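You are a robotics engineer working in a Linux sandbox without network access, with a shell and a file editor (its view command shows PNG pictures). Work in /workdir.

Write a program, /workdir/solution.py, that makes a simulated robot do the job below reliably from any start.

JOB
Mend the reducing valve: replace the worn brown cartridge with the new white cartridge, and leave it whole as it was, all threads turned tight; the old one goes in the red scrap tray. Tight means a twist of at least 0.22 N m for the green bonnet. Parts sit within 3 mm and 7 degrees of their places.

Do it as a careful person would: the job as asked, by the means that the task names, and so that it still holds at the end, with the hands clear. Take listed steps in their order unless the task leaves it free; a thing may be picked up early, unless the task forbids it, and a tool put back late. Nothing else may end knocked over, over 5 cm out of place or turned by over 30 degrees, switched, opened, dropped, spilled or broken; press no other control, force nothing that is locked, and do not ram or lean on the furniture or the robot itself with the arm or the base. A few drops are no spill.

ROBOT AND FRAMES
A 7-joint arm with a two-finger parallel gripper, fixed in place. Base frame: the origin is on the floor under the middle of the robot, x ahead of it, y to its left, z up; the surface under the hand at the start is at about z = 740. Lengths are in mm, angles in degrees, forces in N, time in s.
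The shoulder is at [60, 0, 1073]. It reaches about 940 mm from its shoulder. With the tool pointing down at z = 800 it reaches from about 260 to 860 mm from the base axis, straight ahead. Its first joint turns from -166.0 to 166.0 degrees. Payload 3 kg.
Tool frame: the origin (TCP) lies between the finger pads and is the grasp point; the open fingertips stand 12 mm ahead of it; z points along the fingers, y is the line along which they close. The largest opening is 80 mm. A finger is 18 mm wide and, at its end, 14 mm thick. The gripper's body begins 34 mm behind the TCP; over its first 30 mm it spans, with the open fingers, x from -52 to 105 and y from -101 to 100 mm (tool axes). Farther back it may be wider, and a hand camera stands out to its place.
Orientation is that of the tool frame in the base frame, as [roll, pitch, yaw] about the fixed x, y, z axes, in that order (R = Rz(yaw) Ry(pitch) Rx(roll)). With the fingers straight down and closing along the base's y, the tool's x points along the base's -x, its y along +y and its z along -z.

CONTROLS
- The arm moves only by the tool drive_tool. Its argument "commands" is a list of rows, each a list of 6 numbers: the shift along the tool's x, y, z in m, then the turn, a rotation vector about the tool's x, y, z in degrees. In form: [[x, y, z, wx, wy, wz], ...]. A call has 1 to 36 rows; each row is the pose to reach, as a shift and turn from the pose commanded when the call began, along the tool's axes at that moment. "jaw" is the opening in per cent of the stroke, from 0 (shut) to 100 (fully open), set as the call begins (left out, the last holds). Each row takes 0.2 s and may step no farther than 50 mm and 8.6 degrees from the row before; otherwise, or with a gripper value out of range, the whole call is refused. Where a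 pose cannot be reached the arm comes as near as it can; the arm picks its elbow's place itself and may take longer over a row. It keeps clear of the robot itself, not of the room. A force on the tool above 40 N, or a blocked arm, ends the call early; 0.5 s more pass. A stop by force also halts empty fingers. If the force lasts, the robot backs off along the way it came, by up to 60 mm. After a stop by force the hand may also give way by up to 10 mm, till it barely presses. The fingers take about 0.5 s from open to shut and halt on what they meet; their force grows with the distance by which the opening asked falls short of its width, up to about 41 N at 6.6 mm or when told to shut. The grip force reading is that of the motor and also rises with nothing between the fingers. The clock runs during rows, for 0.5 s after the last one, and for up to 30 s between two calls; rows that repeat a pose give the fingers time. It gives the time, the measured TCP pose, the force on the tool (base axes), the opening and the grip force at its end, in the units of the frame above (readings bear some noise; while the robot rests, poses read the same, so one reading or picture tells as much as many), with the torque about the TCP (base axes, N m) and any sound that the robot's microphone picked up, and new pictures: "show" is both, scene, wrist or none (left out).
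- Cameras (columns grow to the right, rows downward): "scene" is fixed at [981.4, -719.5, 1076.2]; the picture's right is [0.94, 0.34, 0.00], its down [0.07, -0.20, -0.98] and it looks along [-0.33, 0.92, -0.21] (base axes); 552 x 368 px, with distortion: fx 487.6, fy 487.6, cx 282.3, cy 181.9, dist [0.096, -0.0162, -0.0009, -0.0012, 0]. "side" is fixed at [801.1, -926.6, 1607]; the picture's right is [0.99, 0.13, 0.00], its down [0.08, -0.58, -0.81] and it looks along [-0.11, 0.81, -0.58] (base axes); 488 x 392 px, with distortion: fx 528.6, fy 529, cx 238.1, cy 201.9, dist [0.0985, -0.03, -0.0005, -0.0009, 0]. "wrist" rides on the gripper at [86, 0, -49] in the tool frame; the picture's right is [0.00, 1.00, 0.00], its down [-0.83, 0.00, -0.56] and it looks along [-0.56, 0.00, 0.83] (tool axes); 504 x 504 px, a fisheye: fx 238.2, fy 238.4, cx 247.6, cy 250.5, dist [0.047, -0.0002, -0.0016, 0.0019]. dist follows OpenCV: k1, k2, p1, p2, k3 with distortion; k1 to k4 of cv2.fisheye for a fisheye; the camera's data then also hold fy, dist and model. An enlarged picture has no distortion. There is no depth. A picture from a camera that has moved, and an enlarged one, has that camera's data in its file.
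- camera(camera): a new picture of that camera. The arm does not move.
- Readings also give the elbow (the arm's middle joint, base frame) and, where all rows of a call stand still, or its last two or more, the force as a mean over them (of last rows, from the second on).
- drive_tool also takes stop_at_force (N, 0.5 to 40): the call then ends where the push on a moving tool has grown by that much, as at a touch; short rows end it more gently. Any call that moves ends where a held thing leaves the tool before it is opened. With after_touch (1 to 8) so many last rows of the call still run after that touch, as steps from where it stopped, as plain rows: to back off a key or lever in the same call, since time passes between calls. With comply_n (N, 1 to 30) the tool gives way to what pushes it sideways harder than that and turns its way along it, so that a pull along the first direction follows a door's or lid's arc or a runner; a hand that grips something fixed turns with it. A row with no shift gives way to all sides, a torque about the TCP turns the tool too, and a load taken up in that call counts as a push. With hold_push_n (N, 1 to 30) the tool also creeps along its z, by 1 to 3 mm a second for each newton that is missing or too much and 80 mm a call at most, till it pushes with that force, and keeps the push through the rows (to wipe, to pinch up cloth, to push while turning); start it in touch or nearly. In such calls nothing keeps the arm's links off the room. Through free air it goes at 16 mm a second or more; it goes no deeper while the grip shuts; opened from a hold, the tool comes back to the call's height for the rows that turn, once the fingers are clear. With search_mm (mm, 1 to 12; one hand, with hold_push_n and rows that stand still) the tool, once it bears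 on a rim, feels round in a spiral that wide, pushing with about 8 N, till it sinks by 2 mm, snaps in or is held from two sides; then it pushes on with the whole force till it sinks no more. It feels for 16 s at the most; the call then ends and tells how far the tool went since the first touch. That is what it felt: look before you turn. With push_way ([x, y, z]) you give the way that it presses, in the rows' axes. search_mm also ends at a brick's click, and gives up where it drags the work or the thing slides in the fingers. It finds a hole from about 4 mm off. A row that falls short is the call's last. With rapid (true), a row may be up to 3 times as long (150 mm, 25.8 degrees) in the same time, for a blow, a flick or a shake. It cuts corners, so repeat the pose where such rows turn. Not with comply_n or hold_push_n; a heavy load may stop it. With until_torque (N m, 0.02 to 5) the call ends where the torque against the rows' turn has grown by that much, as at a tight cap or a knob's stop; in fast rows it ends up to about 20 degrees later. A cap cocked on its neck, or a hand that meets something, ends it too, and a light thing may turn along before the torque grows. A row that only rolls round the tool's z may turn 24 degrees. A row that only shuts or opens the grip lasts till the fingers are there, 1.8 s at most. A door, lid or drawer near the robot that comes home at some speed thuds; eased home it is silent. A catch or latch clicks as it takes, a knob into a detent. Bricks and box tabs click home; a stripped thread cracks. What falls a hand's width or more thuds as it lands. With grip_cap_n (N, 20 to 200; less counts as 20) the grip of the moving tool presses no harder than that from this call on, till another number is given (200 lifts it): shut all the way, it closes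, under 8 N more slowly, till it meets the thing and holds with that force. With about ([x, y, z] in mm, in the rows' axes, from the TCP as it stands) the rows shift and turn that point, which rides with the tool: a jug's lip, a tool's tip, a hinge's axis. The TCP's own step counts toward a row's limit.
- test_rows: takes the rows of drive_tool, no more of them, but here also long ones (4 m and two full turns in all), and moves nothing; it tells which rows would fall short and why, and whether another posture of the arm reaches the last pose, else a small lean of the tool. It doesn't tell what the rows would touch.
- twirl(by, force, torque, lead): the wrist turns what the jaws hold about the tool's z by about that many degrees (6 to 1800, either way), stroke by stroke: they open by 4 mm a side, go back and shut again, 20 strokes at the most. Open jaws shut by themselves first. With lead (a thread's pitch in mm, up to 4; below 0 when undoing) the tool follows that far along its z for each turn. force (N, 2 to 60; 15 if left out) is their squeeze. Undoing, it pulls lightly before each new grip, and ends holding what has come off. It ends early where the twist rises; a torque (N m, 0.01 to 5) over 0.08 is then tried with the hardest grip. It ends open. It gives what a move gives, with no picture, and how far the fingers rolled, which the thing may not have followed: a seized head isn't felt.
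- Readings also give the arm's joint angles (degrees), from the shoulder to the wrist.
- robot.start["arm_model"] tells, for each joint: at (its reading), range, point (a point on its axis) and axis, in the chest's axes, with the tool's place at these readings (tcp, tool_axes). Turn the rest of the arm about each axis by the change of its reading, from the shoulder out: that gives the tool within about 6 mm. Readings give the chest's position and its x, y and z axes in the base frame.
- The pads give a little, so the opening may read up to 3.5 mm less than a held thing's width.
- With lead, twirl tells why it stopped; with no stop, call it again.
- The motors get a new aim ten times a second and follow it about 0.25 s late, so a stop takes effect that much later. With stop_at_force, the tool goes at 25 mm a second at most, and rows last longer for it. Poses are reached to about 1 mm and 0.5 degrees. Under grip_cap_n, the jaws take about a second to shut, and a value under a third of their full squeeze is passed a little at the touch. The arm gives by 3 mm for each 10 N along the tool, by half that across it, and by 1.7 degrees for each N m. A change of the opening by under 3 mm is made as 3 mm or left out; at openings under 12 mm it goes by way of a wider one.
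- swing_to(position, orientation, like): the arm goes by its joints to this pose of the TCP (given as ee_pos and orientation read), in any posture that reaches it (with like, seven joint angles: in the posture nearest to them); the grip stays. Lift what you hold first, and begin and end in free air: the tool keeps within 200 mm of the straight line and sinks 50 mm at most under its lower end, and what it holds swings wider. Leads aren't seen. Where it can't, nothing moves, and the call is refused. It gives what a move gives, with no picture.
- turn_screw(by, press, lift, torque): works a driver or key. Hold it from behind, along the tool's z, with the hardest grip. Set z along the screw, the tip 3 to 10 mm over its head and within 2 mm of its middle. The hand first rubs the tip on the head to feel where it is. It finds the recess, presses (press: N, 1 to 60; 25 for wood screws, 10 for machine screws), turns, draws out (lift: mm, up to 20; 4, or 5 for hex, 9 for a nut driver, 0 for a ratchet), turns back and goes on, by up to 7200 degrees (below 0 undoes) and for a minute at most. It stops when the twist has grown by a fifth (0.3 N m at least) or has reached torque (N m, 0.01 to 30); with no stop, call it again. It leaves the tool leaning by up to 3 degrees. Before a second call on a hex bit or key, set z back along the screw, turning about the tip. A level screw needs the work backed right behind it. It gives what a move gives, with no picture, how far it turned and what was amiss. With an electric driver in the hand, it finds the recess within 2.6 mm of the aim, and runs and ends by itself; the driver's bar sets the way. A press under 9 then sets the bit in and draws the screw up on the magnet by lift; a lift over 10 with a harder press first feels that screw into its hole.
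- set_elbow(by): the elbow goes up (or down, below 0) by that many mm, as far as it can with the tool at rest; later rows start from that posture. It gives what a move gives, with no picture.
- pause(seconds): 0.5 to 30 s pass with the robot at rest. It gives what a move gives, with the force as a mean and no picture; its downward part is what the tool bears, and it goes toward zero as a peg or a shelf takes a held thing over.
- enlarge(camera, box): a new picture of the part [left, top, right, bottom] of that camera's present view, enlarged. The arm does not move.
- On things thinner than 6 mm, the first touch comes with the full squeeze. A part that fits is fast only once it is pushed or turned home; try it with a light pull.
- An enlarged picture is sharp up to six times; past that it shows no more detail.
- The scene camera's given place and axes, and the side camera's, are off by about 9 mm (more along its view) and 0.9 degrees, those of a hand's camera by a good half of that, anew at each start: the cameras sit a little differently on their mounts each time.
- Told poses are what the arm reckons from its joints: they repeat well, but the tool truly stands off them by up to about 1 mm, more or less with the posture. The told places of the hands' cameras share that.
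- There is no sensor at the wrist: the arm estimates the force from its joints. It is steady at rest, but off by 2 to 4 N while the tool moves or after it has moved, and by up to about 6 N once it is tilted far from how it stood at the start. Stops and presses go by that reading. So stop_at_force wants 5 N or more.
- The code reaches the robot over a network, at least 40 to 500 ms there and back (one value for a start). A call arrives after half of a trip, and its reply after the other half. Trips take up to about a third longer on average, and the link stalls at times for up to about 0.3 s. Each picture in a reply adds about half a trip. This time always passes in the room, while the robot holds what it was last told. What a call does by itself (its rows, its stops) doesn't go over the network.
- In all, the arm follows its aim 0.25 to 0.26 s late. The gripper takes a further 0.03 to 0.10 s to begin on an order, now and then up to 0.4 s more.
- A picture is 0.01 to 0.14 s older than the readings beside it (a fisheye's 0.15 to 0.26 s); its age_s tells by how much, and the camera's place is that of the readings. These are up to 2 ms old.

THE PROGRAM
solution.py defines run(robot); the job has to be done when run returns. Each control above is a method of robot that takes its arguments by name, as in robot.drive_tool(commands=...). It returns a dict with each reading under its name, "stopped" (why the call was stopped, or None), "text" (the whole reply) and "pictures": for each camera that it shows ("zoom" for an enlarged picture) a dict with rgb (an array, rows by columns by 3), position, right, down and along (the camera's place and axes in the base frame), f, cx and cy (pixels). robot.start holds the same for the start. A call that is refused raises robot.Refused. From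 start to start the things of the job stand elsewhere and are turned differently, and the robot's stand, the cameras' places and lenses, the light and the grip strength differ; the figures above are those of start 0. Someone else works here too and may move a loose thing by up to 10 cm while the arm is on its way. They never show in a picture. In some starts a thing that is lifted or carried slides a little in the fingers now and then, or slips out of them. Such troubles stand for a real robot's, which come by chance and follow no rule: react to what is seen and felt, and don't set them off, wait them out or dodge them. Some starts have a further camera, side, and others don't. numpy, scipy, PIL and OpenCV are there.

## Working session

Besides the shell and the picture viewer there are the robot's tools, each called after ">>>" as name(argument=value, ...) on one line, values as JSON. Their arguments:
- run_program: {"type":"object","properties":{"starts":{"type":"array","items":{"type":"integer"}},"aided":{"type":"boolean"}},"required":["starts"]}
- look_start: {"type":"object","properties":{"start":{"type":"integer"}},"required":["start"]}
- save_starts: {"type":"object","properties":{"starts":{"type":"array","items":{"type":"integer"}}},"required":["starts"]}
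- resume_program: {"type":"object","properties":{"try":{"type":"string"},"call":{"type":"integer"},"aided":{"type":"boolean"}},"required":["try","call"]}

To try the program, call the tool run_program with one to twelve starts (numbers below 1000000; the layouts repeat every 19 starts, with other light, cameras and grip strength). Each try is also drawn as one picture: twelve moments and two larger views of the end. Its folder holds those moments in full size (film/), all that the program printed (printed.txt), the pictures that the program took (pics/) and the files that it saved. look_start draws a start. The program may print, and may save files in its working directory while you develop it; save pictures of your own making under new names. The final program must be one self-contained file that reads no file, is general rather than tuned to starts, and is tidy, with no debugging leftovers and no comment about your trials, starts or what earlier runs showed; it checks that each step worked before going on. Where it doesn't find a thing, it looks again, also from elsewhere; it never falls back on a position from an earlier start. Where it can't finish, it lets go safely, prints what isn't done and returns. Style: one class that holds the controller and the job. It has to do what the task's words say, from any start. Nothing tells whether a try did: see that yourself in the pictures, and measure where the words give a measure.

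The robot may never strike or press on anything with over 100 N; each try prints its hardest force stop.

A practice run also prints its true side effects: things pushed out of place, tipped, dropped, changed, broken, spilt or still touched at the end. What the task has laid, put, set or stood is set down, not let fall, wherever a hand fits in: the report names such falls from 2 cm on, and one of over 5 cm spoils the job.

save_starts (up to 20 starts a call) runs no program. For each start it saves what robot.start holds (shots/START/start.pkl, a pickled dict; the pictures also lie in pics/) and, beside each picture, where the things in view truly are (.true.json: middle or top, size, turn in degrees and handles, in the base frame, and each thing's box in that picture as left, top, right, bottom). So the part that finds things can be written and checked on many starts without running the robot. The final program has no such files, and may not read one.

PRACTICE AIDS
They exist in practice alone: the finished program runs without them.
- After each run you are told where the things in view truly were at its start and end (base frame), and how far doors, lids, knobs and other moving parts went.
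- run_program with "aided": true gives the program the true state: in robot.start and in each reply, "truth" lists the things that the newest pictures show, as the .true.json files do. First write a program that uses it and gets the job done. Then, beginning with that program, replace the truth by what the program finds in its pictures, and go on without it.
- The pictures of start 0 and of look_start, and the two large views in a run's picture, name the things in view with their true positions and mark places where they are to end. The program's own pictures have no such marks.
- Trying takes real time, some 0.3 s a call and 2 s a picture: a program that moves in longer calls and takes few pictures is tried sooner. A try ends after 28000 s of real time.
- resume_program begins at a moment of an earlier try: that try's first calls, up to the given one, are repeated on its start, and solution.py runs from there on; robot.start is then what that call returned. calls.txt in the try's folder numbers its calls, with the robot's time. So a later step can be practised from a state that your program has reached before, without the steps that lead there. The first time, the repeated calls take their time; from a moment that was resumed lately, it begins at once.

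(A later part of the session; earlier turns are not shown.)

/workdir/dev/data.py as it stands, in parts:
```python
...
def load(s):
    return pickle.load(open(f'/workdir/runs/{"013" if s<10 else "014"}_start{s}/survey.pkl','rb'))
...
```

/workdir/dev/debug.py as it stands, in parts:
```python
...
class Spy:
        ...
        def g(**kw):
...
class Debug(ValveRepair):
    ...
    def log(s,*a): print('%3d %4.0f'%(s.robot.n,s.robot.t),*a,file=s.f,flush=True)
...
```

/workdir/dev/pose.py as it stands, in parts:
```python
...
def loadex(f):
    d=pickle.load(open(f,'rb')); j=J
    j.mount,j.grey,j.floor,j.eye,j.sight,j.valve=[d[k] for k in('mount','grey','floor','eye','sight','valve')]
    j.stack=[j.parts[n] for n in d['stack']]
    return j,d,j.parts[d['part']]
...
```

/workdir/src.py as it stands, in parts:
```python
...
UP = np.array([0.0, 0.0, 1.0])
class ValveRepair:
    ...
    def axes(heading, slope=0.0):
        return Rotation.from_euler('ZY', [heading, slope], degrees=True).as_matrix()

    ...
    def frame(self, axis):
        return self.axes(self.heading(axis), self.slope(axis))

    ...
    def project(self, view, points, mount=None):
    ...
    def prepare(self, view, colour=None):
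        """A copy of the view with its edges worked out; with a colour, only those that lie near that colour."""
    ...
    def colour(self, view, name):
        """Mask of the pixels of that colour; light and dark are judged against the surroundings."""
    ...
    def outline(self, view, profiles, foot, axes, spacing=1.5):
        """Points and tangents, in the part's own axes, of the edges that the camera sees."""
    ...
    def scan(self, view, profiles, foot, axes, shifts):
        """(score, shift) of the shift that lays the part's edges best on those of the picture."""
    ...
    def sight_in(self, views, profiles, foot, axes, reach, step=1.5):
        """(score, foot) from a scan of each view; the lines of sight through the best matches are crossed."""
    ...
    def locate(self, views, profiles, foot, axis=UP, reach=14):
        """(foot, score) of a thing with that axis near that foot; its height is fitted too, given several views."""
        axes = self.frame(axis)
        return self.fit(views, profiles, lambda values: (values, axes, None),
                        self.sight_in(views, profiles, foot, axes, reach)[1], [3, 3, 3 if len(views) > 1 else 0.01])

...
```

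```bash
cd /workdir && grep "pose spring\|sightings\|!! in\|locate spring\|take spring\|spring.*left" runs/030_start51/log.txt | awk '$1>305' | sed -E 's/ q \[.*//; s/ +/ /g; s/ cpu.*//' | cut -c1-170 | head -48
```

```text
311 647 !! in seat RuntimeError the spring slipped
317 658 pose spring at [800.5 51.5 767.1] -> [751.8 55. 758.8] slope 81 head 1 score 0.36 true [770. 54. 744.] tilt 90 ERR [-0.8 1.3 2.7]
324 676 sightings spring [767.5 57.5 770.1] [717.5 210. 825.1] [777.5 187.5 770.1] [747.5 260. 770.1] true [770. 54. 744.] tilt 90
330 691 pose spring at [767.5 57.5 770.1] -> [756.6 55. 763.7] slope 85 head 2 score 0.32 true [770. 54. 744.] tilt 90 ERR [4.1 1.8 7.5]
336 704 pose spring at [717.5 210. 825.1] -> [717.5 210. 825.1] slope 0 head 0 score 0.00 true [770. 54. 744.] tilt 90 ERR [-52.5 156. 81.1]
342 715 pose spring at [709.1 207.1 853.1] -> [707.9 212.4 856.9] slope 6 head -42 score 0.18 true [770. 54. 744.] tilt 90 ERR [-60.7 157.2 111.6]
348 727 pose spring at [777.5 187.5 770.1] -> [772. 163.9 749.8] slope 87 head 38 score 0.26 true [770. 54. 744.] tilt 90 ERR [ 15.9 120.7 -6.4]
354 740 pose spring at [747.5 260. 770.1] -> [738.5 275.4 774. ] slope 59 head -142 score 0.24 true [770. 54. 744.] tilt 90 ERR [-43.5 212.1 19.5]
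361 759 sightings spring [767.5 55. 770.1] [712.5 205. 825.1] [757.5 162.5 770.1] [1097.5 242.5 770.1] true [770. 54. 744.] tilt 90
367 776 pose spring at [767.5 55. 770.1] -> [781. 59.7 756.4] slope 53 head 128 score 0.31 true [770. 54. 744.] tilt 90 ERR [ 2.5 16.8 2.7]
373 788 pose spring at [712.5 205. 825.1] -> [712.5 205. 825.1] slope 0 head 0 score 0.00 true [770. 54. 744.] tilt 90 ERR [-57.5 151. 81.1]
379 799 pose spring at [708.5 207.2 853.1] -> [703.6 208.2 843.4] slope 37 head 58 score 0.24 true [770. 54. 744.] tilt 90 ERR [-60.8 163.2 92.1]
385 812 pose spring at [757.5 162.5 770.1] -> [772.7 123.9 775.6] slope 88 head 129 score 0.21 true [770. 54. 744.] tilt 90 ERR [-8.5 83.6 19.4]
391 823 pose spring at [1097.5 242.5 770.1] -> [1101.5 220.4 756.8] slope 57 head 17 score 0.13 true [770. 54. 744.] tilt 90 ERR [345.6 170.8 2.6]
400 843 sightings spring [767.5 55. 770.1] [720. 215. 825.1] [770. 322.5 770.1] [737.5 280. 825.1] true [770. 54. 744.] tilt 90
406 859 pose spring at [767.5 55. 770.1] -> [756. 62.4 746.1] slope 59 head -17 score 0.34 true [770. 54. 744.] tilt 90 ERR [ 0.5 4. -8.4]
412 872 pose spring at [720. 215. 825.1] -> [720. 215. 825.1] slope 0 head 0 score 0.00 true [770. 54. 744.] tilt 90 ERR [-50. 161. 81.1]
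418 883 pose spring at [708.5 207.1 853.1] -> [708. 207.5 834.7] slope 8 head 0 score 0.24 true [770. 54. 744.] tilt 90 ERR [-59.6 153.5 89. ]
424 898 pose spring at [770. 322.5 770.1] -> [805.7 327. 754.5] slope 84 head 133 score 0.43 true [770. 54. 744.] tilt 90 ERR [ 23.8 285.9 -1.7]
430 909 pose spring at [737.5 280. 825.1] -> [697.6 265.1 831. ] slope 51 head 44 score 0.32 true [770. 54. 744.] tilt 90 ERR [-62.4 220.6 77.5]
432 921 locate spring 1 [808.1 339.4 754.5] shift [ 2.4 12.4 0. ] score 0.34 true [770. 54. 744.] tilt 90 ERR [ 26.2 298.3 -1.7]
434 923 locate spring 1 [813.5 342.7 754.5] shift [5.4 3.3 0. ] score 0.29 true [770. 54. 744.] tilt 90 ERR [ 31.6 301.6 -1.7]
436 925 locate spring 1 [817.4 346.5 754.5] shift [3.9 3.9 0. ] score 0.21 true [770. 54. 744.] tilt 90 ERR [ 35.5 305.4 -1.7]
436 925 !! in pick RuntimeError the spring is not at its place
442 939 pose spring at [801.6 355.6 756.2] -> [805.8 327.2 756.3] slope 90 head 133 score 0.49 true [770. 54. 744.] tilt 90 ERR [ 23.7 286. 0.1]
449 957 sightings spring [767.5 57.5 770.1] [717.5 210. 825.1] [337.5 255. 770.1] [747.5 257.5 770.1] true [770. 54. 744.] tilt 90
455 972 pose spring at [767.5 57.5 770.1] -> [756.7 56.6 763. ] slope 81 head 1 score 0.32 true [770. 54. 744.] tilt 90 ERR [4.1 2.8 6.9]
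461 985 pose spring at [717.5 210. 825.1] -> [717.5 210. 825.1] slope 0 head 0 score 0.00 true [770. 54. 744.] tilt 90 ERR [-52.5 156. 81.1]
467 996 pose spring at [708.6 207.2 853.1] -> [710.5 209.4 860.4] slope 0 head 16 score 0.19 true [770. 54. 744.] tilt 90 ERR [-59.4 155.4 116.4]
473 1010 pose spring at [337.5 255. 770.1] -> [305.2 230.5 780.6] slope 90 head 26 score 0.25 true [770. 54. 744.] tilt 90 ERR [-448.9 184.2 24.4]
479 1024 pose spring at [747.5 257.5 770.1] -> [735.9 265.9 777.3] slope 45 head -141 score 0.23 true [770. 54. 744.] tilt 90 ERR [-43.8 204.1 24.7]
481 1034 locate spring 1 [804. 326.4 756.3] shift [-1.8 -0.8 0. ] score 0.40 true [770. 54. 744.] tilt 90 ERR [ 21.9 285.3 0.1]
481 1034 take spring [783.7 346.9 760. ] rating -65.6 room -9.0 yaw 144 lean -20 w 26.4 open 35 sq 0 pr 0
487 1055 !! in pick RuntimeError the fingers missed the spring
493 1069 pose spring at [791.9 339.3 756.4] -> [806.3 327.4 756.2] slope 87 head 133 score 0.37 true [770. 54. 744.] tilt 90 ERR [ 24.3 286.3 0. ]
500 1086 sightings spring [767.5 57.5 770.1] [717.5 210. 825.1] [342.5 250. 770.1] [777.5 187.5 770.1] true [770. 54. 744.] tilt 90
506 1101 pose spring at [767.5 57.5 770.1] -> [757.5 61.7 747. ] slope 57 head -14 score 0.34 true [770. 54. 744.] tilt 90 ERR [ 1.9 4.2 -7.2]
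512 1113 pose spring at [717.5 210. 825.1] -> [717.5 210. 825.1] slope 0 head 0 score 0.00 true [770. 54. 744.] tilt 90 ERR [-52.5 156. 81.1]
518 1124 pose spring at [708.7 207.1 853.1] -> [708.7 212.5 859.5] slope 5 head -57 score 0.19 true [770. 54. 744.] tilt 90 ERR [-60.4 157. 114.4]
524 1139 pose spring at [342.5 250. 770.1] -> [308.1 224.3 781.3] slope 90 head 26 score 0.27 true [770. 54. 744.] tilt 90 ERR [-446. 177.9 25.1]
530 1154 pose spring at [777.5 187.5 770.1] -> [770. 166.3 749.7] slope 87 head 38 score 0.27 true [770. 54. 744.] tilt 90 ERR [ 13.9 123.1 -6.5]
537 1173 sightings spring [765. 55. 770.1] [712.5 207.5 825.1] [1097.5 245. 770.1] [717.5 247.5 770.1] true [770. 54. 744.] tilt 90
543 1190 pose spring at [765. 55. 770.1] -> [776.3 55.2 756.3] slope 41 head 125 score 0.29 true [770. 54. 744.] tilt 90 ERR [-0.3 10.7 4.3]
549 1202 pose spring at [712.5 207.5 825.1] -> [712.5 207.5 825.1] slope 0 head 0 score 0.00 true [770. 54. 744.] tilt 90 ERR [-57.5 153.5 81.1]
555 1213 pose spring at [708.5 207.1 853.1] -> [702.4 208.2 841.5] slope 42 head 48 score 0.31 true [770. 54. 744.] tilt 90 ERR [-59.7 162.9 89.4]
561 1226 pose spring at [1097.5 245. 770.1] -> [1136. 242.3 744.2] slope 29 head 43 score 0.28 true [770. 54. 744.] tilt 90 ERR [372.2 194.2 -5.7]
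567 1238 pose spring at [717.5 247.5 770.1] -> [726.6 257.8 792.6] slope 69 head -155 score 0.15 true [770. 54. 744.] tilt 90 ERR [-58.4 196.8 37.2]
576 1259 sightings spring [767.5 55. 770.1] [717.5 215. 825.1] [590. 837.5 770.1] [770. 322.5 770.1] true [770. 54. 744.] tilt 90
```

```bash
cd /workdir && grep "pose cup\|sightings\|!! in\|locate cup\|take cup\|drive" runs/030_start49/log.txt | awk '$1>148' | sed -E 's/ q \[.*//; s/ +/ /g; s/ cpu.*//' | cut -c1-170 | head -30
```

```text
151 364 drive {'jaw': 74.875} 1 [650.5, 222.6, 901.0] [-179.7, -9.5, -98.3] F [-0.3, -1.7, 0.2] M [0.04, -0.02, -0.09] gap 60.1 0.0 ['heard: thud, thud, thud']
152 365 !! in set_down RuntimeError harness drop
152 365 !! in park RuntimeError harness drop
158 376 pose cup at [650.8 222.3 759.4] -> [675. 232.1 801.6] slope 101 head -52 score 0.25 true [ 1655. -1701. -12.] tilt 135 ERR [-973.9 1925.3 795.6]
165 397 sightings cup [792.5 17.5 761.4] [687.5 180. 816.4] [735. 160. 761.4] [760. 62.5 816.4] true [ 1655. -1701. -12.] tilt 135 (old)
171 412 pose cup at [792.5 17.5 761.4] -> [823.5 24.5 742.8] slope 21 head 162 score 0.25 true [ 1655. -1701. -12.] tilt 135 (old) ERR [-834.9 1726.6 749.1]
177 428 pose cup at [687.5 180. 816.4] -> [687.5 180. 816.4] slope 0 head 0 score 0.00 true [ 1655. -1701. -12.] tilt 135 (old) ERR [-967.5 1881. 828.4]
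183 441 pose cup at [711.8 182.8 875.4] -> [719.4 175.7 865.6] slope 19 head 91 score 0.28 true [ 1655. -1701. -12.] tilt 135 (old) ERR [-935.6 1880. 872.4]
189 455 pose cup at [735. 160. 761.4] -> [750.8 128.4 776. ] slope 87 head 126 score 0.37 true [ 1655. -1701. -12.] tilt 135 (old) ERR [-910.2 1837.6 771.7]
195 469 pose cup at [760. 62.5 816.4] -> [779.3 73.1 814.8] slope 2 head -110 score 0.16 true [ 1655. -1701. -12.] tilt 135 (old) ERR [-875.7 1773.8 826.4]
202 490 sightings cup [687.5 192.5 761.4] [792.5 32.5 761.4] [692.5 815. 761.4] [1050. -200. 761.4] true [ 1655. -1701. -12.] tilt 135 (old)
208 505 pose cup at [687.5 192.5 761.4] -> [687.5 192.5 761.4] slope 0 head 0 score 0.00 true [ 1655. -1701. -12.] tilt 135 (old) ERR [-967.5 1893.5 773.4]
214 521 pose cup at [792.5 32.5 761.4] -> [823.3 24.1 756.2] slope 178 head 131 score 0.35 true [ 1655. -1701. -12.] tilt 135 (old) ERR [-831.9 1725.4 747.8]
220 536 pose cup at [710.6 182.2 875.4] -> [709. 183.2 830.9] slope 12 head -57 score 0.41 true [ 1655. -1701. -12.] tilt 135 (old) ERR [-944.8 1882.4 839.4]
226 554 pose cup at [692.5 815. 761.4] -> [688.8 812.1 752.9] slope 21 head 44 score 0.16 true [ 1655. -1701. -12.] tilt 135 (old) ERR [-963.7 2515.6 759.1]
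233 573 pose cup at [1050. -200. 761.4] -> [1085.8 -219.1 760.5] slope 90 head 64 score 0.09 true [ 1655. -1701. -12.] tilt 135 (old) ERR [-564.8 1491. 756.1]
235 583 drive {'jaw': 0.0} 34 [393.5, 263.4, 969.0] [-179.9, 0.1, -90.8] F [-0.8, 0.0, -0.8] M [-0.01, -0.12, -0.16] gap 0.0 23.3 ["out of reach, approached as far as the
235 583 !! in survey RuntimeError the arm was stopped on its way
235 583 !! in find RuntimeError the arm was stopped on its way
242 596 sightings cup [792.5 17.5 761.4] [687.5 180. 816.4] [735. 160. 761.4] [755. 60. 816.4] true [ 1655. -1701. -12.] tilt 135 (old)
248 611 pose cup at [792.5 17.5 761.4] -> [823.6 24.4 742.5] slope 21 head 162 score 0.24 true [ 1655. -1701. -12.] tilt 135 (old) ERR [-834.9 1726.6 748.6]
254 626 pose cup at [687.5 180. 816.4] -> [687.5 180. 816.4] slope 0 head 0 score 0.00 true [ 1655. -1701. -12.] tilt 135 (old) ERR [-967.5 1881. 828.4]
260 639 pose cup at [710.5 182.1 875.4] -> [709.6 183.5 831.2] slope 14 head -46 score 0.40 true [ 1655. -1701. -12.] tilt 135 (old) ERR [-943.7 1882.8 839.3]
266 654 pose cup at [735. 160. 761.4] -> [750.2 128.5 776.8] slope 88 head 124 score 0.33 true [ 1655. -1701. -12.] tilt 135 (old) ERR [-910.5 1837.8 772.4]
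272 668 pose cup at [755. 60. 816.4] -> [782.8 68.1 825.6] slope 82 head 138 score 0.18 true [ 1655. -1701. -12.] tilt 135 (old) ERR [-879.6 1775.8 821.4]
279 689 sightings cup [687.5 192.5 761.4] [792.5 17.5 761.4] [692.5 815. 761.4] [742.5 170. 761.4] true [ 1655. -1701. -12.] tilt 135 (old)
285 704 pose cup at [687.5 192.5 761.4] -> [687.5 192.5 761.4] slope 0 head 0 score 0.00 true [ 1655. -1701. -12.] tilt 135 (old) ERR [-967.5 1893.5 773.4]
291 721 pose cup at [792.5 17.5 761.4] -> [823.4 24.6 742.7] slope 21 head 161 score 0.24 true [ 1655. -1701. -12.] tilt 135 (old) ERR [-835. 1726.8 748.9]
297 737 pose cup at [710.6 182.2 875.4] -> [709.2 182.8 831.7] slope 12 head 5 score 0.38 true [ 1655. -1701. -12.] tilt 135 (old) ERR [-943.6 1884. 840.2]
303 756 pose cup at [692.5 815. 761.4] -> [691.2 814.8 751.6] slope 21 head 44 score 0.16 true [ 1655. -1701. -12.] tilt 135 (old) ERR [-961.2 2518.3 757.8]
```

```bash
cd /workdir && ls runs/030_start51/f3[1-6]*pose_spring* && python3 - <<'E'
import pickle,cv2,numpy as np,sys
sys.path.insert(0,'/workdir')
rows=[]
for f in ('030_start51/e317_spring','030_start51/e330_spring'):
    d=pickle.load(open(f'runs/{f}.pkl','rb'))
    rows.append(np.hstack([cv2.resize(v.rgb,(420,420)) for v in d['views']])); print([v.rgb.shape for v in d['views']],[round(v.scale,1) for v in d['views']])
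cv2.imwrite('pics/m.png',np.vstack(rows)[...,::-1])
E
```

```text
runs/030_start51/f317_pose_spring.jpg
runs/030_start51/f330_pose_spring.jpg
runs/030_start51/f336_pose_spring.jpg
runs/030_start51/f342_pose_spring.jpg
runs/030_start51/f348_pose_spring.jpg
runs/030_start51/f354_pose_spring.jpg
runs/030_start51/f367_pose_spring.jpg
[(504, 504, 3), (504, 504, 3), (504, 504, 3)] [np.float64(5.2), np.float64(5.2), np.float64(5.2)]
[(504, 504, 3), (504, 504, 3), (504, 504, 3)] [np.float64(5.2), np.float64(5.2), np.float64(5.3)]
```

View /workdir/pics/m.png

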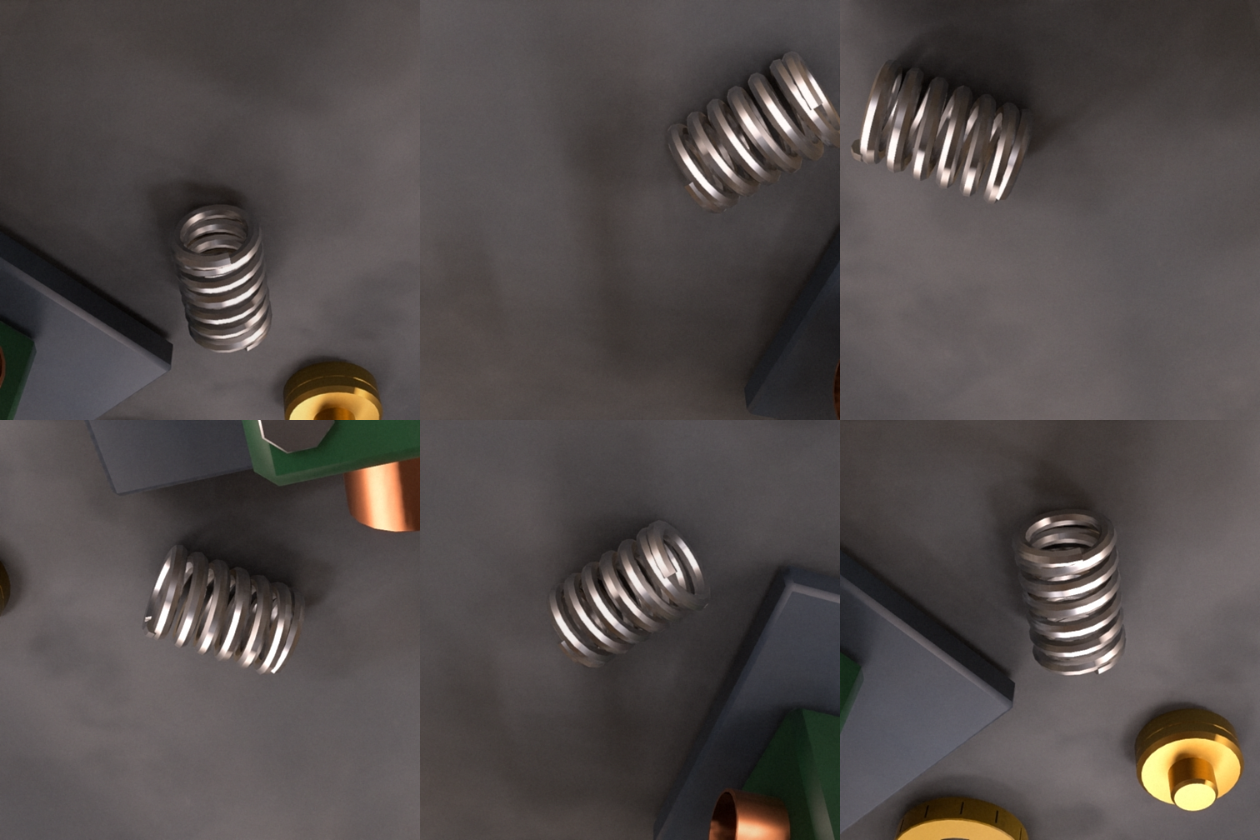

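```bash
cd /workdir && cat dev/pose.py; python3 - <<'E'
import pickle,glob,numpy as np
for f in sorted(glob.glob('/workdir/runs/0*/e*_spring.pkl')):
    d=pickle.load(open(f,'rb')); t=d['truth']
    if t and t['tilt']>10:
        dist=np.linalg.norm(np.array(t['centre'][:2])-d['middle'][:2])
        if dist<45: print(f[14:],t['tilt'],t['centre'],round(dist),'%.2f'%d['result'][0],{k:v for k,v in t.items() if k in('yaw','size')})
E
```

```text
import sys,glob,pickle,time; sys.path.insert(0,'/workdir'); sys.path.insert(0,'/workdir/dev')
from off import *
J=mk(0)
def loadex(f):
    d=pickle.load(open(f,'rb')); j=J
    j.mount,j.grey,j.floor,j.eye,j.sight,j.valve=[d[k] for k in('mount','grey','floor','eye','sight','valve')]
    j.stack=[j.parts[n] for n in d['stack']]
    return j,d,j.parts[d['part']]
def overlay(j,views,part,foot,axis,size=400):
    ims=[]
    for view in views:
        im=view.rgb.copy(); axes=j.frame(axis); P,_=j.outline(view,[part.profile],foot,axes)
        if len(P):
            for u in j.project(view,foot+P@axes.T)[::2]: cv2.circle(im,(int(u[0]*16),int(u[1]*16)),12,(0,255,255),-1,cv2.LINE_AA,4)
        ims.append(cv2.resize(im,(size,size),interpolation=cv2.INTER_AREA))
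    return np.hstack(ims)
if __name__=='__main__':
    ims=[]
    for f in sum([sorted(glob.glob(a)) for a in sys.argv[1:]],[]):
        j,d,p=loadex(f); t0=time.time(); sc,foot,axis=j.any_pose(d['views'],p,d['middle']); T=d['truth']
        err=foot+axis*p.height/2-T['centre']
        print(f.split('runs/')[-1],'old %.2f new %.2f slope %.0f/%d'%(d['result'][0],sc,j.slope(axis),T['tilt']),'err',err,'off',np.round(np.array(T['centre'])-d['middle']),'t %.1f'%(time.time()-t0),flush=True)
        ims.append(overlay(j,d['views'],p,foot,axis,300))
    if len(ims)%2: ims.append(ims[0]*0)
    cv2.imwrite('/workdir/pics/m.png',np.vstack([np.hstack(ims[i:i+2]) for i in range(0,len(ims),2)][:7])[...,::-1])
030_start51/e1036_spring.pkl 90 [770.0, 54.0, 760.0] 3 0.32 {'size': [25.0, 25.0, 36.0], 'yaw': -90.0}
030_start51/e1078_spring.pkl 90 [825.0, 35.0, 760.0] 2 0.33 {'size': [25.0, 25.0, 36.0], 'yaw': -88.0}
030_start51/e1091_spring.pkl 90 [825.0, 35.0, 760.0] 2 0.28 {'size': [25.0, 25.0, 36.0], 'yaw': -88.0}
030_start51/e1128_spring.pkl 90 [825.0, 35.0, 760.0] 4 0.33 {'size': [25.0, 25.0, 36.0], 'yaw': -88.0}
030_start51/e1167_spring.pkl 90 [825.0, 35.0, 760.0] 6 0.34 {'size': [25.0, 25.0, 36.0], 'yaw': -88.0}
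030_start51/e317_spring.pkl 90 [770.0, 54.0, 760.0] 31 0.36 {'size': [25.0, 25.0, 36.0], 'yaw': -90.0}
030_start51/e330_spring.pkl 90 [770.0, 54.0, 760.0] 4 0.32 {'size': [25.0, 25.0, 36.0], 'yaw': -90.0}
030_start51/e367_spring.pkl 90 [770.0, 54.0, 760.0] 3 0.31 {'size': [25.0, 25.0, 36.0], 'yaw': -90.0}
030_start51/e406_spring.pkl 90 [770.0, 54.0, 760.0] 3 0.34 {'size': [25.0, 25.0, 36.0], 'yaw': -90.0}
030_start51/e455_spring.pkl 90 [770.0, 54.0, 760.0] 4 0.32 {'size': [25.0, 25.0, 36.0], 'yaw': -90.0}
030_start51/e506_spring.pkl 90 [770.0, 54.0, 760.0] 4 0.34 {'size': [25.0, 25.0, 36.0], 'yaw': -90.0}
030_start51/e543_spring.pkl 90 [770.0, 54.0, 760.0] 5 0.29 {'size': [25.0, 25.0, 36.0], 'yaw': -90.0}
030_start51/e582_spring.pkl 90 [770.0, 54.0, 760.0] 3 0.36 {'size': [25.0, 25.0, 36.0], 'yaw': -90.0}
030_start51/e627_spring.pkl 90 [770.0, 54.0, 760.0] 4 0.32 {'size': [25.0, 25.0, 36.0], 'yaw': -90.0}
030_start51/e664_spring.pkl 90 [770.0, 54.0, 760.0] 3 0.31 {'size': [25.0, 25.0, 36.0], 'yaw': -90.0}
030_start51/e703_spring.pkl 90 [770.0, 54.0, 760.0] 4 0.33 {'size': [25.0, 25.0, 36.0], 'yaw': -90.0}
030_start51/e750_spring.pkl 90 [770.0, 54.0, 760.0] 4 0.31 {'size': [25.0, 25.0, 36.0], 'yaw': -90.0}
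030_start51/e787_spring.pkl 90 [770.0, 54.0, 760.0] 3 0.32 {'size': [25.0, 25.0, 36.0], 'yaw': -90.0}
030_start51/e839_spring.pkl 90 [770.0, 54.0, 760.0] 4 0.31 {'size': [25.0, 25.0, 36.0], 'yaw': -90.0}
030_start51/e876_spring.pkl 90 [770.0, 54.0, 760.0] 1 0.40 {'size': [25.0, 25.0, 36.0], 'yaw': -90.0}
030_start51/e915_spring.pkl 90 [770.0, 54.0, 760.0] 4 0.30 {'size': [25.0, 25.0, 36.0], 'yaw': -90.0}
030_start51/e947_spring.pkl 90 [770.0, 54.0, 760.0] 2 0.40 {'size': [25.0, 25.0, 36.0], 'yaw': -90.0}
030_start51/e960_spring.pkl 90 [770.0, 54.0, 760.0] 4 0.29 {'size': [25.0, 25.0, 36.0], 'yaw': -90.0}
030_start51/e997_spring.pkl 90 [770.0, 54.0, 760.0] 1 0.30 {'size': [25.0, 25.0, 36.0], 'yaw': -90.0}
```

```bash
cd /workdir/dev && cat > t3.py <<'E'
from pose import *
COIL=np.array([(8.5,0)]+[(12.2,h) for h in np.linspace(0,35.3,10)]+[(8.5,35.3)])
def coil_pose(j,views,part,middle,blur=1.2):
    views=[j.prepare(v,part.colour) for v in views]
    for v in views:
        if blur: v.grain=cv2.GaussianBlur(v.grain,(0,0),blur*v.scale)
    half=part.height/2
    def at(c,axis,reach,step):
        sc,foot=j.sight_in(views,[COIL],c-half*axis,j.frame(axis),reach,step); return sc,foot+half*axis,axis
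    rough=[]
    for slope in range(0,91,15):
        for heading in np.linspace(0,360,max(1,int(28*np.sin(np.radians(slope)))),endpoint=False):
            rough.append(at(middle,j.axes(heading,slope)[:,2],24,2.4))
    best=max(rough,key=lambda p:p[0]); r0=best
    for k in range(3):
        c,axis=best[1:]
        best=max([at(c,axis,4,1)]+[at(c,j.frame(axis)@j.axes(h,8/2**k)[:,2],4,1) for h in range(0,360,60)],key=lambda p:p[0])
    return best,r0
for f in sum([sorted(glob.glob('/workdir/runs/'+a+'_spring.pkl')) for a in sys.argv[2:]],[]):
    j,d,p=loadex(f); t0=time.time(); (sc,c,ax),r0=coil_pose(j,d['views'],p,d['middle'],float(sys.argv[1])); T=d['truth']
    print(f.split('runs/')[-1],'old %.2f rough %.2f new %.2f slope %.0f/%d head %.0f'%(d['result'][0],r0[0],sc,j.slope(ax),T['tilt'],j.heading(ax)),'err',c-T['centre'],'t %.1f'%(time.time()-t0),flush=True)
E
python3 t3.py 1.2 030_start51/e3[1-6]? 030_start51/e4[2-4]? 030_start51/e1078 030_start51/e1128 028_start29/e2?? 028_start34/e2??
```

```text
030_start51/e317_spring.pkl old 0.36 rough 0.08 new 0.11 slope 84/90 head 2 err [ 4.7  0.8 -1.6] t 2.7
030_start51/e330_spring.pkl old 0.32 rough 0.08 new 0.10 slope 70/90 head 8 err [-0.5  3.3 -1. ] t 2.6
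030_start51/e336_spring.pkl old 0.00 rough 0.20 new 0.24 slope 34/90 head -108 err [-61.  155.2  76.9] t 2.5
030_start51/e342_spring.pkl old 0.18 rough 0.25 new 0.27 slope 30/90 head -111 err [-60.7 156.3  73.8] t 2.6
030_start51/e348_spring.pkl old 0.26 rough 0.10 new 0.09 slope 34/90 head 0 err [ -8.2 127.    2.4] t 2.6
030_start51/e354_spring.pkl old 0.24 rough 0.09 new 0.11 slope 61/90 head -147 err [-22.2 208.   43.6] t 2.5
030_start51/e367_spring.pkl old 0.31 rough 0.08 new 0.10 slope 80/90 head -179 err [1.4 0.3 2.1] t 2.4
030_start51/e424_spring.pkl old 0.43 rough 0.11 new 0.15 slope 95/90 head -47 err [ 25.4 286.3   7.9] t 2.5
030_start51/e430_spring.pkl old 0.32 rough 0.12 new 0.09 slope 49/90 head 43 err [-55.6 228.4  79. ] t 2.5
030_start51/e442_spring.pkl old 0.49 rough 0.13 new 0.15 slope 90/90 head -48 err [ 48.1 310.1 -32.9] t 2.7
030_start51/e1078_spring.pkl old 0.33 rough 0.10 new 0.10 slope 97/90 head 2 err [-0.1  2.1  3.9] t 2.5
030_start51/e1128_spring.pkl old 0.33 rough 0.09 new 0.10 slope 85/90 head 2 err [5.2 0.9 5.9] t 2.4
028_start29/e226_spring.pkl old 0.60 rough 0.20 new 0.20 slope 2/0 head -120 err [0.5 0.5 0.6] t 2.5
028_start34/e237_spring.pkl old 0.50 rough 0.13 new 0.13 slope 4/0 head 180 err [0.3 1.5 1.6] t 2.4
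028_start34/e257_spring.pkl old 0.61 rough 0.21 new 0.23 slope 29/0 head 24 err [ -7.8  -4.5 -27.3] t 2.4
```

```bash
cd /workdir/dev && cat > t4.py <<'E'
from pose import *
COIL=np.array([(8.5,0)]+[(12.2,h) for h in np.linspace(0,35.3,10)]+[(8.5,35.3)])
j,d,p=loadex('/workdir/runs/030_start51/e330_spring.pkl'); rows=[]
vs=[j.prepare(v,'light') for v in d['views']]
axis=j.axes(1,90)[:,2]; foot=np.array([769.3,54.8,761])-axis*17.65
r1=[];r2=[];r3=[]
for v in vs:
    im=v.rgb.copy(); P,Tn=j.outline(v,[COIL],foot,j.frame(axis))
    for u in j.project(v,foot+P@j.frame(axis).T): cv2.circle(im,(int(u[0]),int(u[1])),1,(0,255,255),-1)
    r1.append(im); g=v.grain
    hsv=np.dstack([np.degrees(np.arctan2(g[...,1],g[...,0]))%360,np.ones(g.shape[:2]),np.linalg.norm(g,axis=2)]).astype(np.float32)
    r2.append(np.uint8(255*cv2.cvtColor(hsv,cv2.COLOR_HSV2RGB))); r3.append(np.uint8(255*np.dstack([j.colour(v,'light')]*3)))
    print(j.scan(v,[COIL],foot,j.frame(axis),np.zeros((1,3))))
cv2.imwrite('/workdir/pics/m.png',cv2.resize(np.vstack([np.hstack(r) for r in(r1,r2,r3)]),None,fx=.7,fy=.7,interpolation=cv2.INTER_AREA)[...,::-1])
E
python3 t4.py
```

```text
(0.2532617898996693, array([0., 0., 0.]))
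(0.20968195115086402, array([0., 0., 0.]))
(0.28196483451405135, array([0., 0., 0.]))
```

View /workdir/pics/m.png

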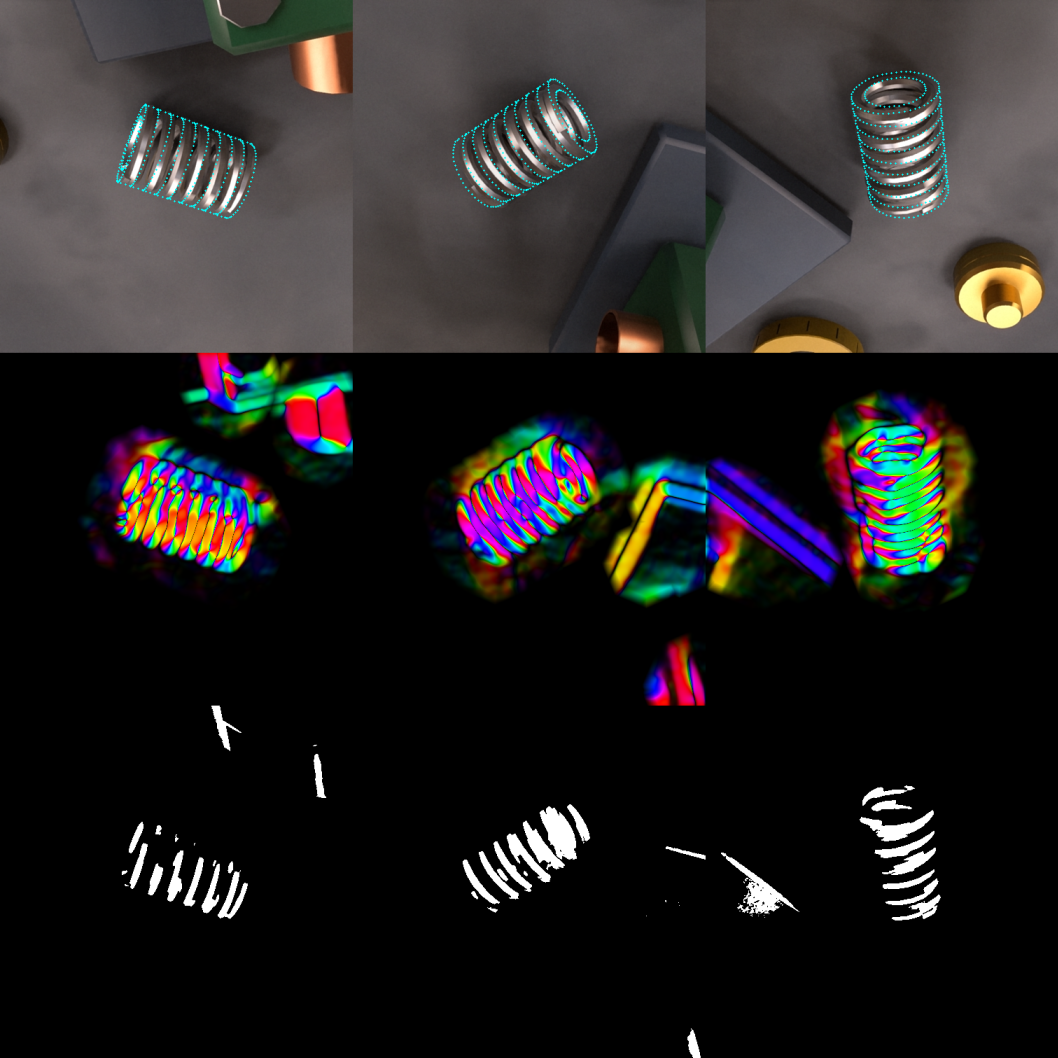

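```bash
cd /workdir/dev && python3 - <<'E'
s=open('t3.py').read()
s=s.replace("""        if blur: v.grain=cv2.GaussianBlur(v.grain,(0,0),blur*v.scale)
""","""        down,right=np.gradient(v.lab[...,0]*v.scale)
        g=cv2.GaussianBlur(np.dstack([right**2-down**2,2*right*down]),(0,0),blur*v.scale)
        off=cv2.distanceTransform(np.uint8(j.colour(v,'light')<.5),cv2.DIST_L2,3)/v.scale
        v.grain=np.float32(g/(np.linalg.norm(g,axis=2,keepdims=True)+G0)*np.clip(9-off,0,3)[...,None]/3)
""").replace("def coil_pose","import os; G0=float(os.environ.get('G0',100))\ndef coil_pose")
open('t3.py','w').write(s)
E
G0=100 python3 t3.py 0.8 030_start51/e3[1-6]? 030_start51/e4[2-4]? 030_start51/e1078 030_start51/e1128 028_start29/e2?? 028_start34/e2?? | cut -c13-; G0=400 python3 t3.py 1.2 030_start51/e3[1-6]? 030_start51/e4[2-4]? 030_start51/e1078 030_start51/e1128 028_start29/e2?? 028_start34/e2?? | cut -c13-
```

```text
e317_spring.pkl old 0.36 rough 0.38 new 0.44 slope 85/90 head 0 err [1.8 1.5 4.2] t 2.8
e330_spring.pkl old 0.32 rough 0.38 new 0.43 slope 83/90 head 2 err [0.9 0.6 4.8] t 2.7
e336_spring.pkl old 0.00 rough 0.28 new 0.30 slope 48/90 head -111 err [-59.2 157.9  80.8] t 2.6
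e342_spring.pkl old 0.18 rough 0.35 new 0.40 slope 32/90 head 111 err [-60.2 150.1  72.2] t 2.7
e348_spring.pkl old 0.26 rough 0.09 new 0.08 slope 87/90 head 127 err [-16.  112.  -26.7] t 2.7
e354_spring.pkl old 0.24 rough 0.08 new 0.08 slope 65/90 head -139 err [-46.5 210.8  19.9] t 2.7
e367_spring.pkl old 0.31 rough 0.38 new 0.44 slope 86/90 head 3 err [2.2 1.6 3.6] t 2.6
e424_spring.pkl old 0.43 rough 0.19 new 0.24 slope 94/90 head -46 err [ 23.8 287.2  -2.9] t 2.7
e430_spring.pkl old 0.32 rough 0.17 new 0.17 slope 94/90 head -42 err [-25.9 221.6 102.3] t 2.6
e442_spring.pkl old 0.49 rough 0.23 new 0.24 slope 13/90 head 51 err [ 26.4 282.3 -11.5] t 2.7
e1078_spring.pkl old 0.33 rough 0.44 new 0.46 slope 90/90 head 3 err [-0.9  1.6  3.3] t 2.7
e1128_spring.pkl old 0.33 rough 0.38 new 0.48 slope 94/90 head -177 err [-0.   1.9  2.5] t 2.7
e226_spring.pkl old 0.60 rough 0.66 new 0.67 slope 2/0 head 180 err [0.5 0.5 0.8] t 2.7
e237_spring.pkl old 0.50 rough 0.62 new 0.66 slope 0/0 head 0 err [-0.9 -0.1 -0.5] t 2.6
e257_spring.pkl old 0.61 rough 0.75 new 0.77 slope 2/0 head 120 err [ 0.4 -0.1 -0.4] t 2.5
e317_spring.pkl old 0.36 rough 0.30 new 0.36 slope 81/90 head 0 err [-1.9  2.5  1.5] t 2.9
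e330_spring.pkl old 0.32 rough 0.30 new 0.35 slope 85/90 head 3 err [0.2 1.4 3.2] t 2.8
e336_spring.pkl old 0.00 rough 0.22 new 0.22 slope 48/90 head -111 err [-59.  157.4  80.5] t 2.7
e342_spring.pkl old 0.18 rough 0.24 new 0.26 slope 32/90 head 21 err [-61.2 140.4  58.5] t 2.8
e348_spring.pkl old 0.26 rough 0.06 new 0.08 slope 86/90 head 125 err [-24.4 104.4  -1.3] t 2.7
e354_spring.pkl old 0.24 rough 0.04 new 0.04 slope 33/90 head -107 err [-35.2 230.1  15.4] t 2.7
e367_spring.pkl old 0.31 rough 0.30 new 0.35 slope 84/90 head 3 err [1.3 1.4 3.3] t 2.6
e424_spring.pkl old 0.43 rough 0.15 new 0.12 slope 19/90 head 103 err [  4.4 298.   47.3] t 2.7
e430_spring.pkl old 0.32 rough 0.12 new 0.12 slope 93/90 head -40 err [-25.4 221.3 101.7] t 2.6
e442_spring.pkl old 0.49 rough 0.18 new 0.20 slope 14/90 head 44 err [ 26.3 282.  -10.7] t 2.8
e1078_spring.pkl old 0.33 rough 0.34 new 0.35 slope 85/90 head 5 err [1.1 1.6 3.8] t 2.7
e1128_spring.pkl old 0.33 rough 0.30 new 0.37 slope 94/90 head -174 err [0.4 2.  3.1] t 2.7
e226_spring.pkl old 0.60 rough 0.50 new 0.51 slope 0/0 head 0 err [0.3 0.8 1.3] t 2.7
e237_spring.pkl old 0.50 rough 0.44 new 0.45 slope 0/0 head 0 err [-0.6  0.6  0.7] t 2.7
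e257_spring.pkl old 0.61 rough 0.60 new 0.61 slope 0/0 head 0 err [ 0.   0.1 -0.1] t 2.7
```

```bash
cd /workdir/dev && cat > t5.py <<'E'
import glob,re,numpy as np,collections
np.set_printoptions(precision=2,suppress=True)
R=collections.defaultdict(list); S=collections.defaultdict(list)
for f in glob.glob('/workdir/runs/02[89]_*/log.txt')+glob.glob('/workdir/runs/030_*/log.txt'):
    L=open(f).read().split('\n')
    for a,b in zip(L,L[1:]):
        m=re.search(r'locate (\w+) 1 .*score ([\d.]+) .*tilt 0 ERR \[(.*)\]',a); n=re.search(r'take .* yaw (-?\d+) lean 0',b)
        if m and n:
            e=np.array(m.group(3).split(),float); y=np.radians(float(n.group(1)))
            if np.abs(e).max()<5: R[m.group(1)].append([e[0]*np.cos(y)+e[1]*np.sin(y),-e[0]*np.sin(y)+e[1]*np.cos(y),float(m.group(2))])
    for a in L:
        m=re.search(r'pose (\w+) .*slope [0-4] .*score ([\d.]+) .*tilt [0-3] ERR \[(.*)\]',a)
        if m:
            e=np.array(m.group(3).split(),float)
            if np.abs(e).max()<5: S[m.group(1)].append([*e,float(m.group(2))])
for k,v in R.items(): print('1view',k,len(v),'mean',np.mean(v,0),'sd',np.std(v,0),'min score',np.min(v,0)[2])
for k,v in S.items(): print('3view',k,len(v),'mean',np.mean(v,0),'sd',np.std(v,0),'min score',np.min(v,0)[3])
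E
python3 t5.py
```

```text
1view new 35 mean [0.09 0.19 0.77] sd [0.78 0.88 0.03] min score 0.72
1view slip 26 mean [-0.18  0.34  0.74] sd [0.67 0.73 0.04] min score 0.63
1view spring 28 mean [1.09 0.1  0.47] sd [1.34 0.77 0.06] min score 0.36
1view cup 28 mean [0.13 0.2  0.76] sd [0.75 0.86 0.04] min score 0.64
1view bonnet 25 mean [0.11 0.13 0.62] sd [0.65 0.73 0.03] min score 0.54
1view scale 25 mean [0.07 0.3  0.82] sd [0.73 0.8  0.02] min score 0.77
1view knob 26 mean [0.07 0.1  0.77] sd [0.72 0.78 0.04] min score 0.7
1view worn 2 mean [2.23 0.99 0.69] sd [0.22 0.22 0.01] min score 0.68
3view new 60 mean [-0.27  0.12  0.26  0.67] sd [0.72 0.86 0.81 0.07] min score 0.46
3view slip 34 mean [-0.19 -0.01  0.11  0.63] sd [0.65 0.75 0.66 0.05] min score 0.53
3view spring 30 mean [-0.26 -0.04 -0.47  0.59] sd [0.49 0.72 0.81 0.04] min score 0.45
3view cup 35 mean [-0.14  0.12  0.24  0.74] sd [0.59 0.9  0.64 0.07] min score 0.57
3view bonnet 52 mean [-0.25  0.02  0.9   0.6 ] sd [0.65 0.68 0.63 0.04] min score 0.49
3view scale 29 mean [-0.2   0.09  0.41  0.66] sd [0.71 0.68 0.56 0.05] min score 0.57
3view knob 28 mean [-0.16  0.07  0.22  0.73] sd [0.58 0.7  0.61 0.04] min score 0.66
3view worn 4 mean [-0.03  0.83  0.62  0.69] sd [1.11 0.96 0.18 0.02] min score 0.66
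```

```bash
cd /workdir/dev && cat > t6.py <<'E'
from pose import *
import os
G0=float(os.environ.get('G0',60)); BL=float(os.environ.get('BL',.7)); RR=float(os.environ.get('RR',12)); N=int(os.environ.get('N',10)); H0=float(os.environ.get('H0',0)); H1=float(os.environ.get('H1',35.3))
COIL=np.array([(8.5,H0)]+[(RR,h) for h in np.linspace(H0,H1,N)]+[(8.5,H1)])
def fine(j,v):
    v=j.prepare(v)
    down,right=np.gradient(v.lab[...,0]*v.scale)
    g=cv2.GaussianBlur(np.dstack([right**2-down**2,2*right*down]),(0,0),BL*v.scale)
    v.grain=np.float32(g/(np.linalg.norm(g,axis=2,keepdims=True)+G0)); return v
E3=[];E1=[];D3=[];D1=[];SC=[]
for f in sorted(glob.glob('/workdir/runs/02[689]*/e*_spring.pkl')):
    j,d,p=loadex(f); T=d['truth']; sc,foot,axis=d['result']
    if T['tilt']>1 or sc<.45 or np.linalg.norm(foot[:2]-T['centre'][:2])>3: continue
    true=np.array([*T['centre'][:2],T['foot_top_z'][0]],float); ref=np.array([*(foot+axis*17.6)[:2],true[2]])
    vs=[fine(j,v) for v in d['views']]; es=[j.prepare(v) for v in d['views']]
    s3,f3=j.sight_in(vs,[COIL],ref+[.3,-.2,0],np.eye(3),4,.5); D3.append(f3-true); E3.append(ref-true); SC.append(s3)
    for v,e in zip(vs,es):
        way=-v.rot[:,0]; side=np.cross(UP,way)
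        s1,f1=j.sight_in([v],[COIL],ref+[.3,-.2,0],np.eye(3),5,.5); D1.append([(f1-ref)@way,(f1-ref)@side,s1])
        f1,s1=j.locate([e],[p.profile],ref+[.3,-.2,0]); E1.append([(f1-ref)@way,(f1-ref)@side,s1])
np.set_printoptions(precision=2)
for n,v in (('edge3',E3),('coil3',D3),('edge1',E1),('coil1',D1)): print(n,len(v),np.mean(v,0),np.std(v,0),np.min(v,0))
print(np.min(SC),np.mean(SC))
E
python3 t6.py; RR=11.5 H0=0.5 H1=35.5 python3 t6.py | grep coil
```

```text
edge3 24 [-0.17 -0.18  0.  ] [0.54 0.65 0.  ] [-1.06 -1.14  0.  ]
coil3 24 [-0.23 -0.2  -0.41] [0.58 0.61 0.71] [-1.53 -1.07 -2.03]
edge1 72 [-0.04 -0.04  0.57] [1.14 0.27 0.06] [-1.87 -1.25  0.4 ]
coil1 72 [-0.33  0.14  0.76] [0.73 0.28 0.04] [-1.83 -0.82  0.68]
0.7038373104018056 0.7553975133017167
coil3 24 [-0.24 -0.22 -1.07] [0.56 0.66 0.62] [-1.34 -1.14 -2.1 ]
coil1 72 [-0.84  0.2   0.74] [0.7  0.24 0.03] [-1.89 -0.78  0.67]
```

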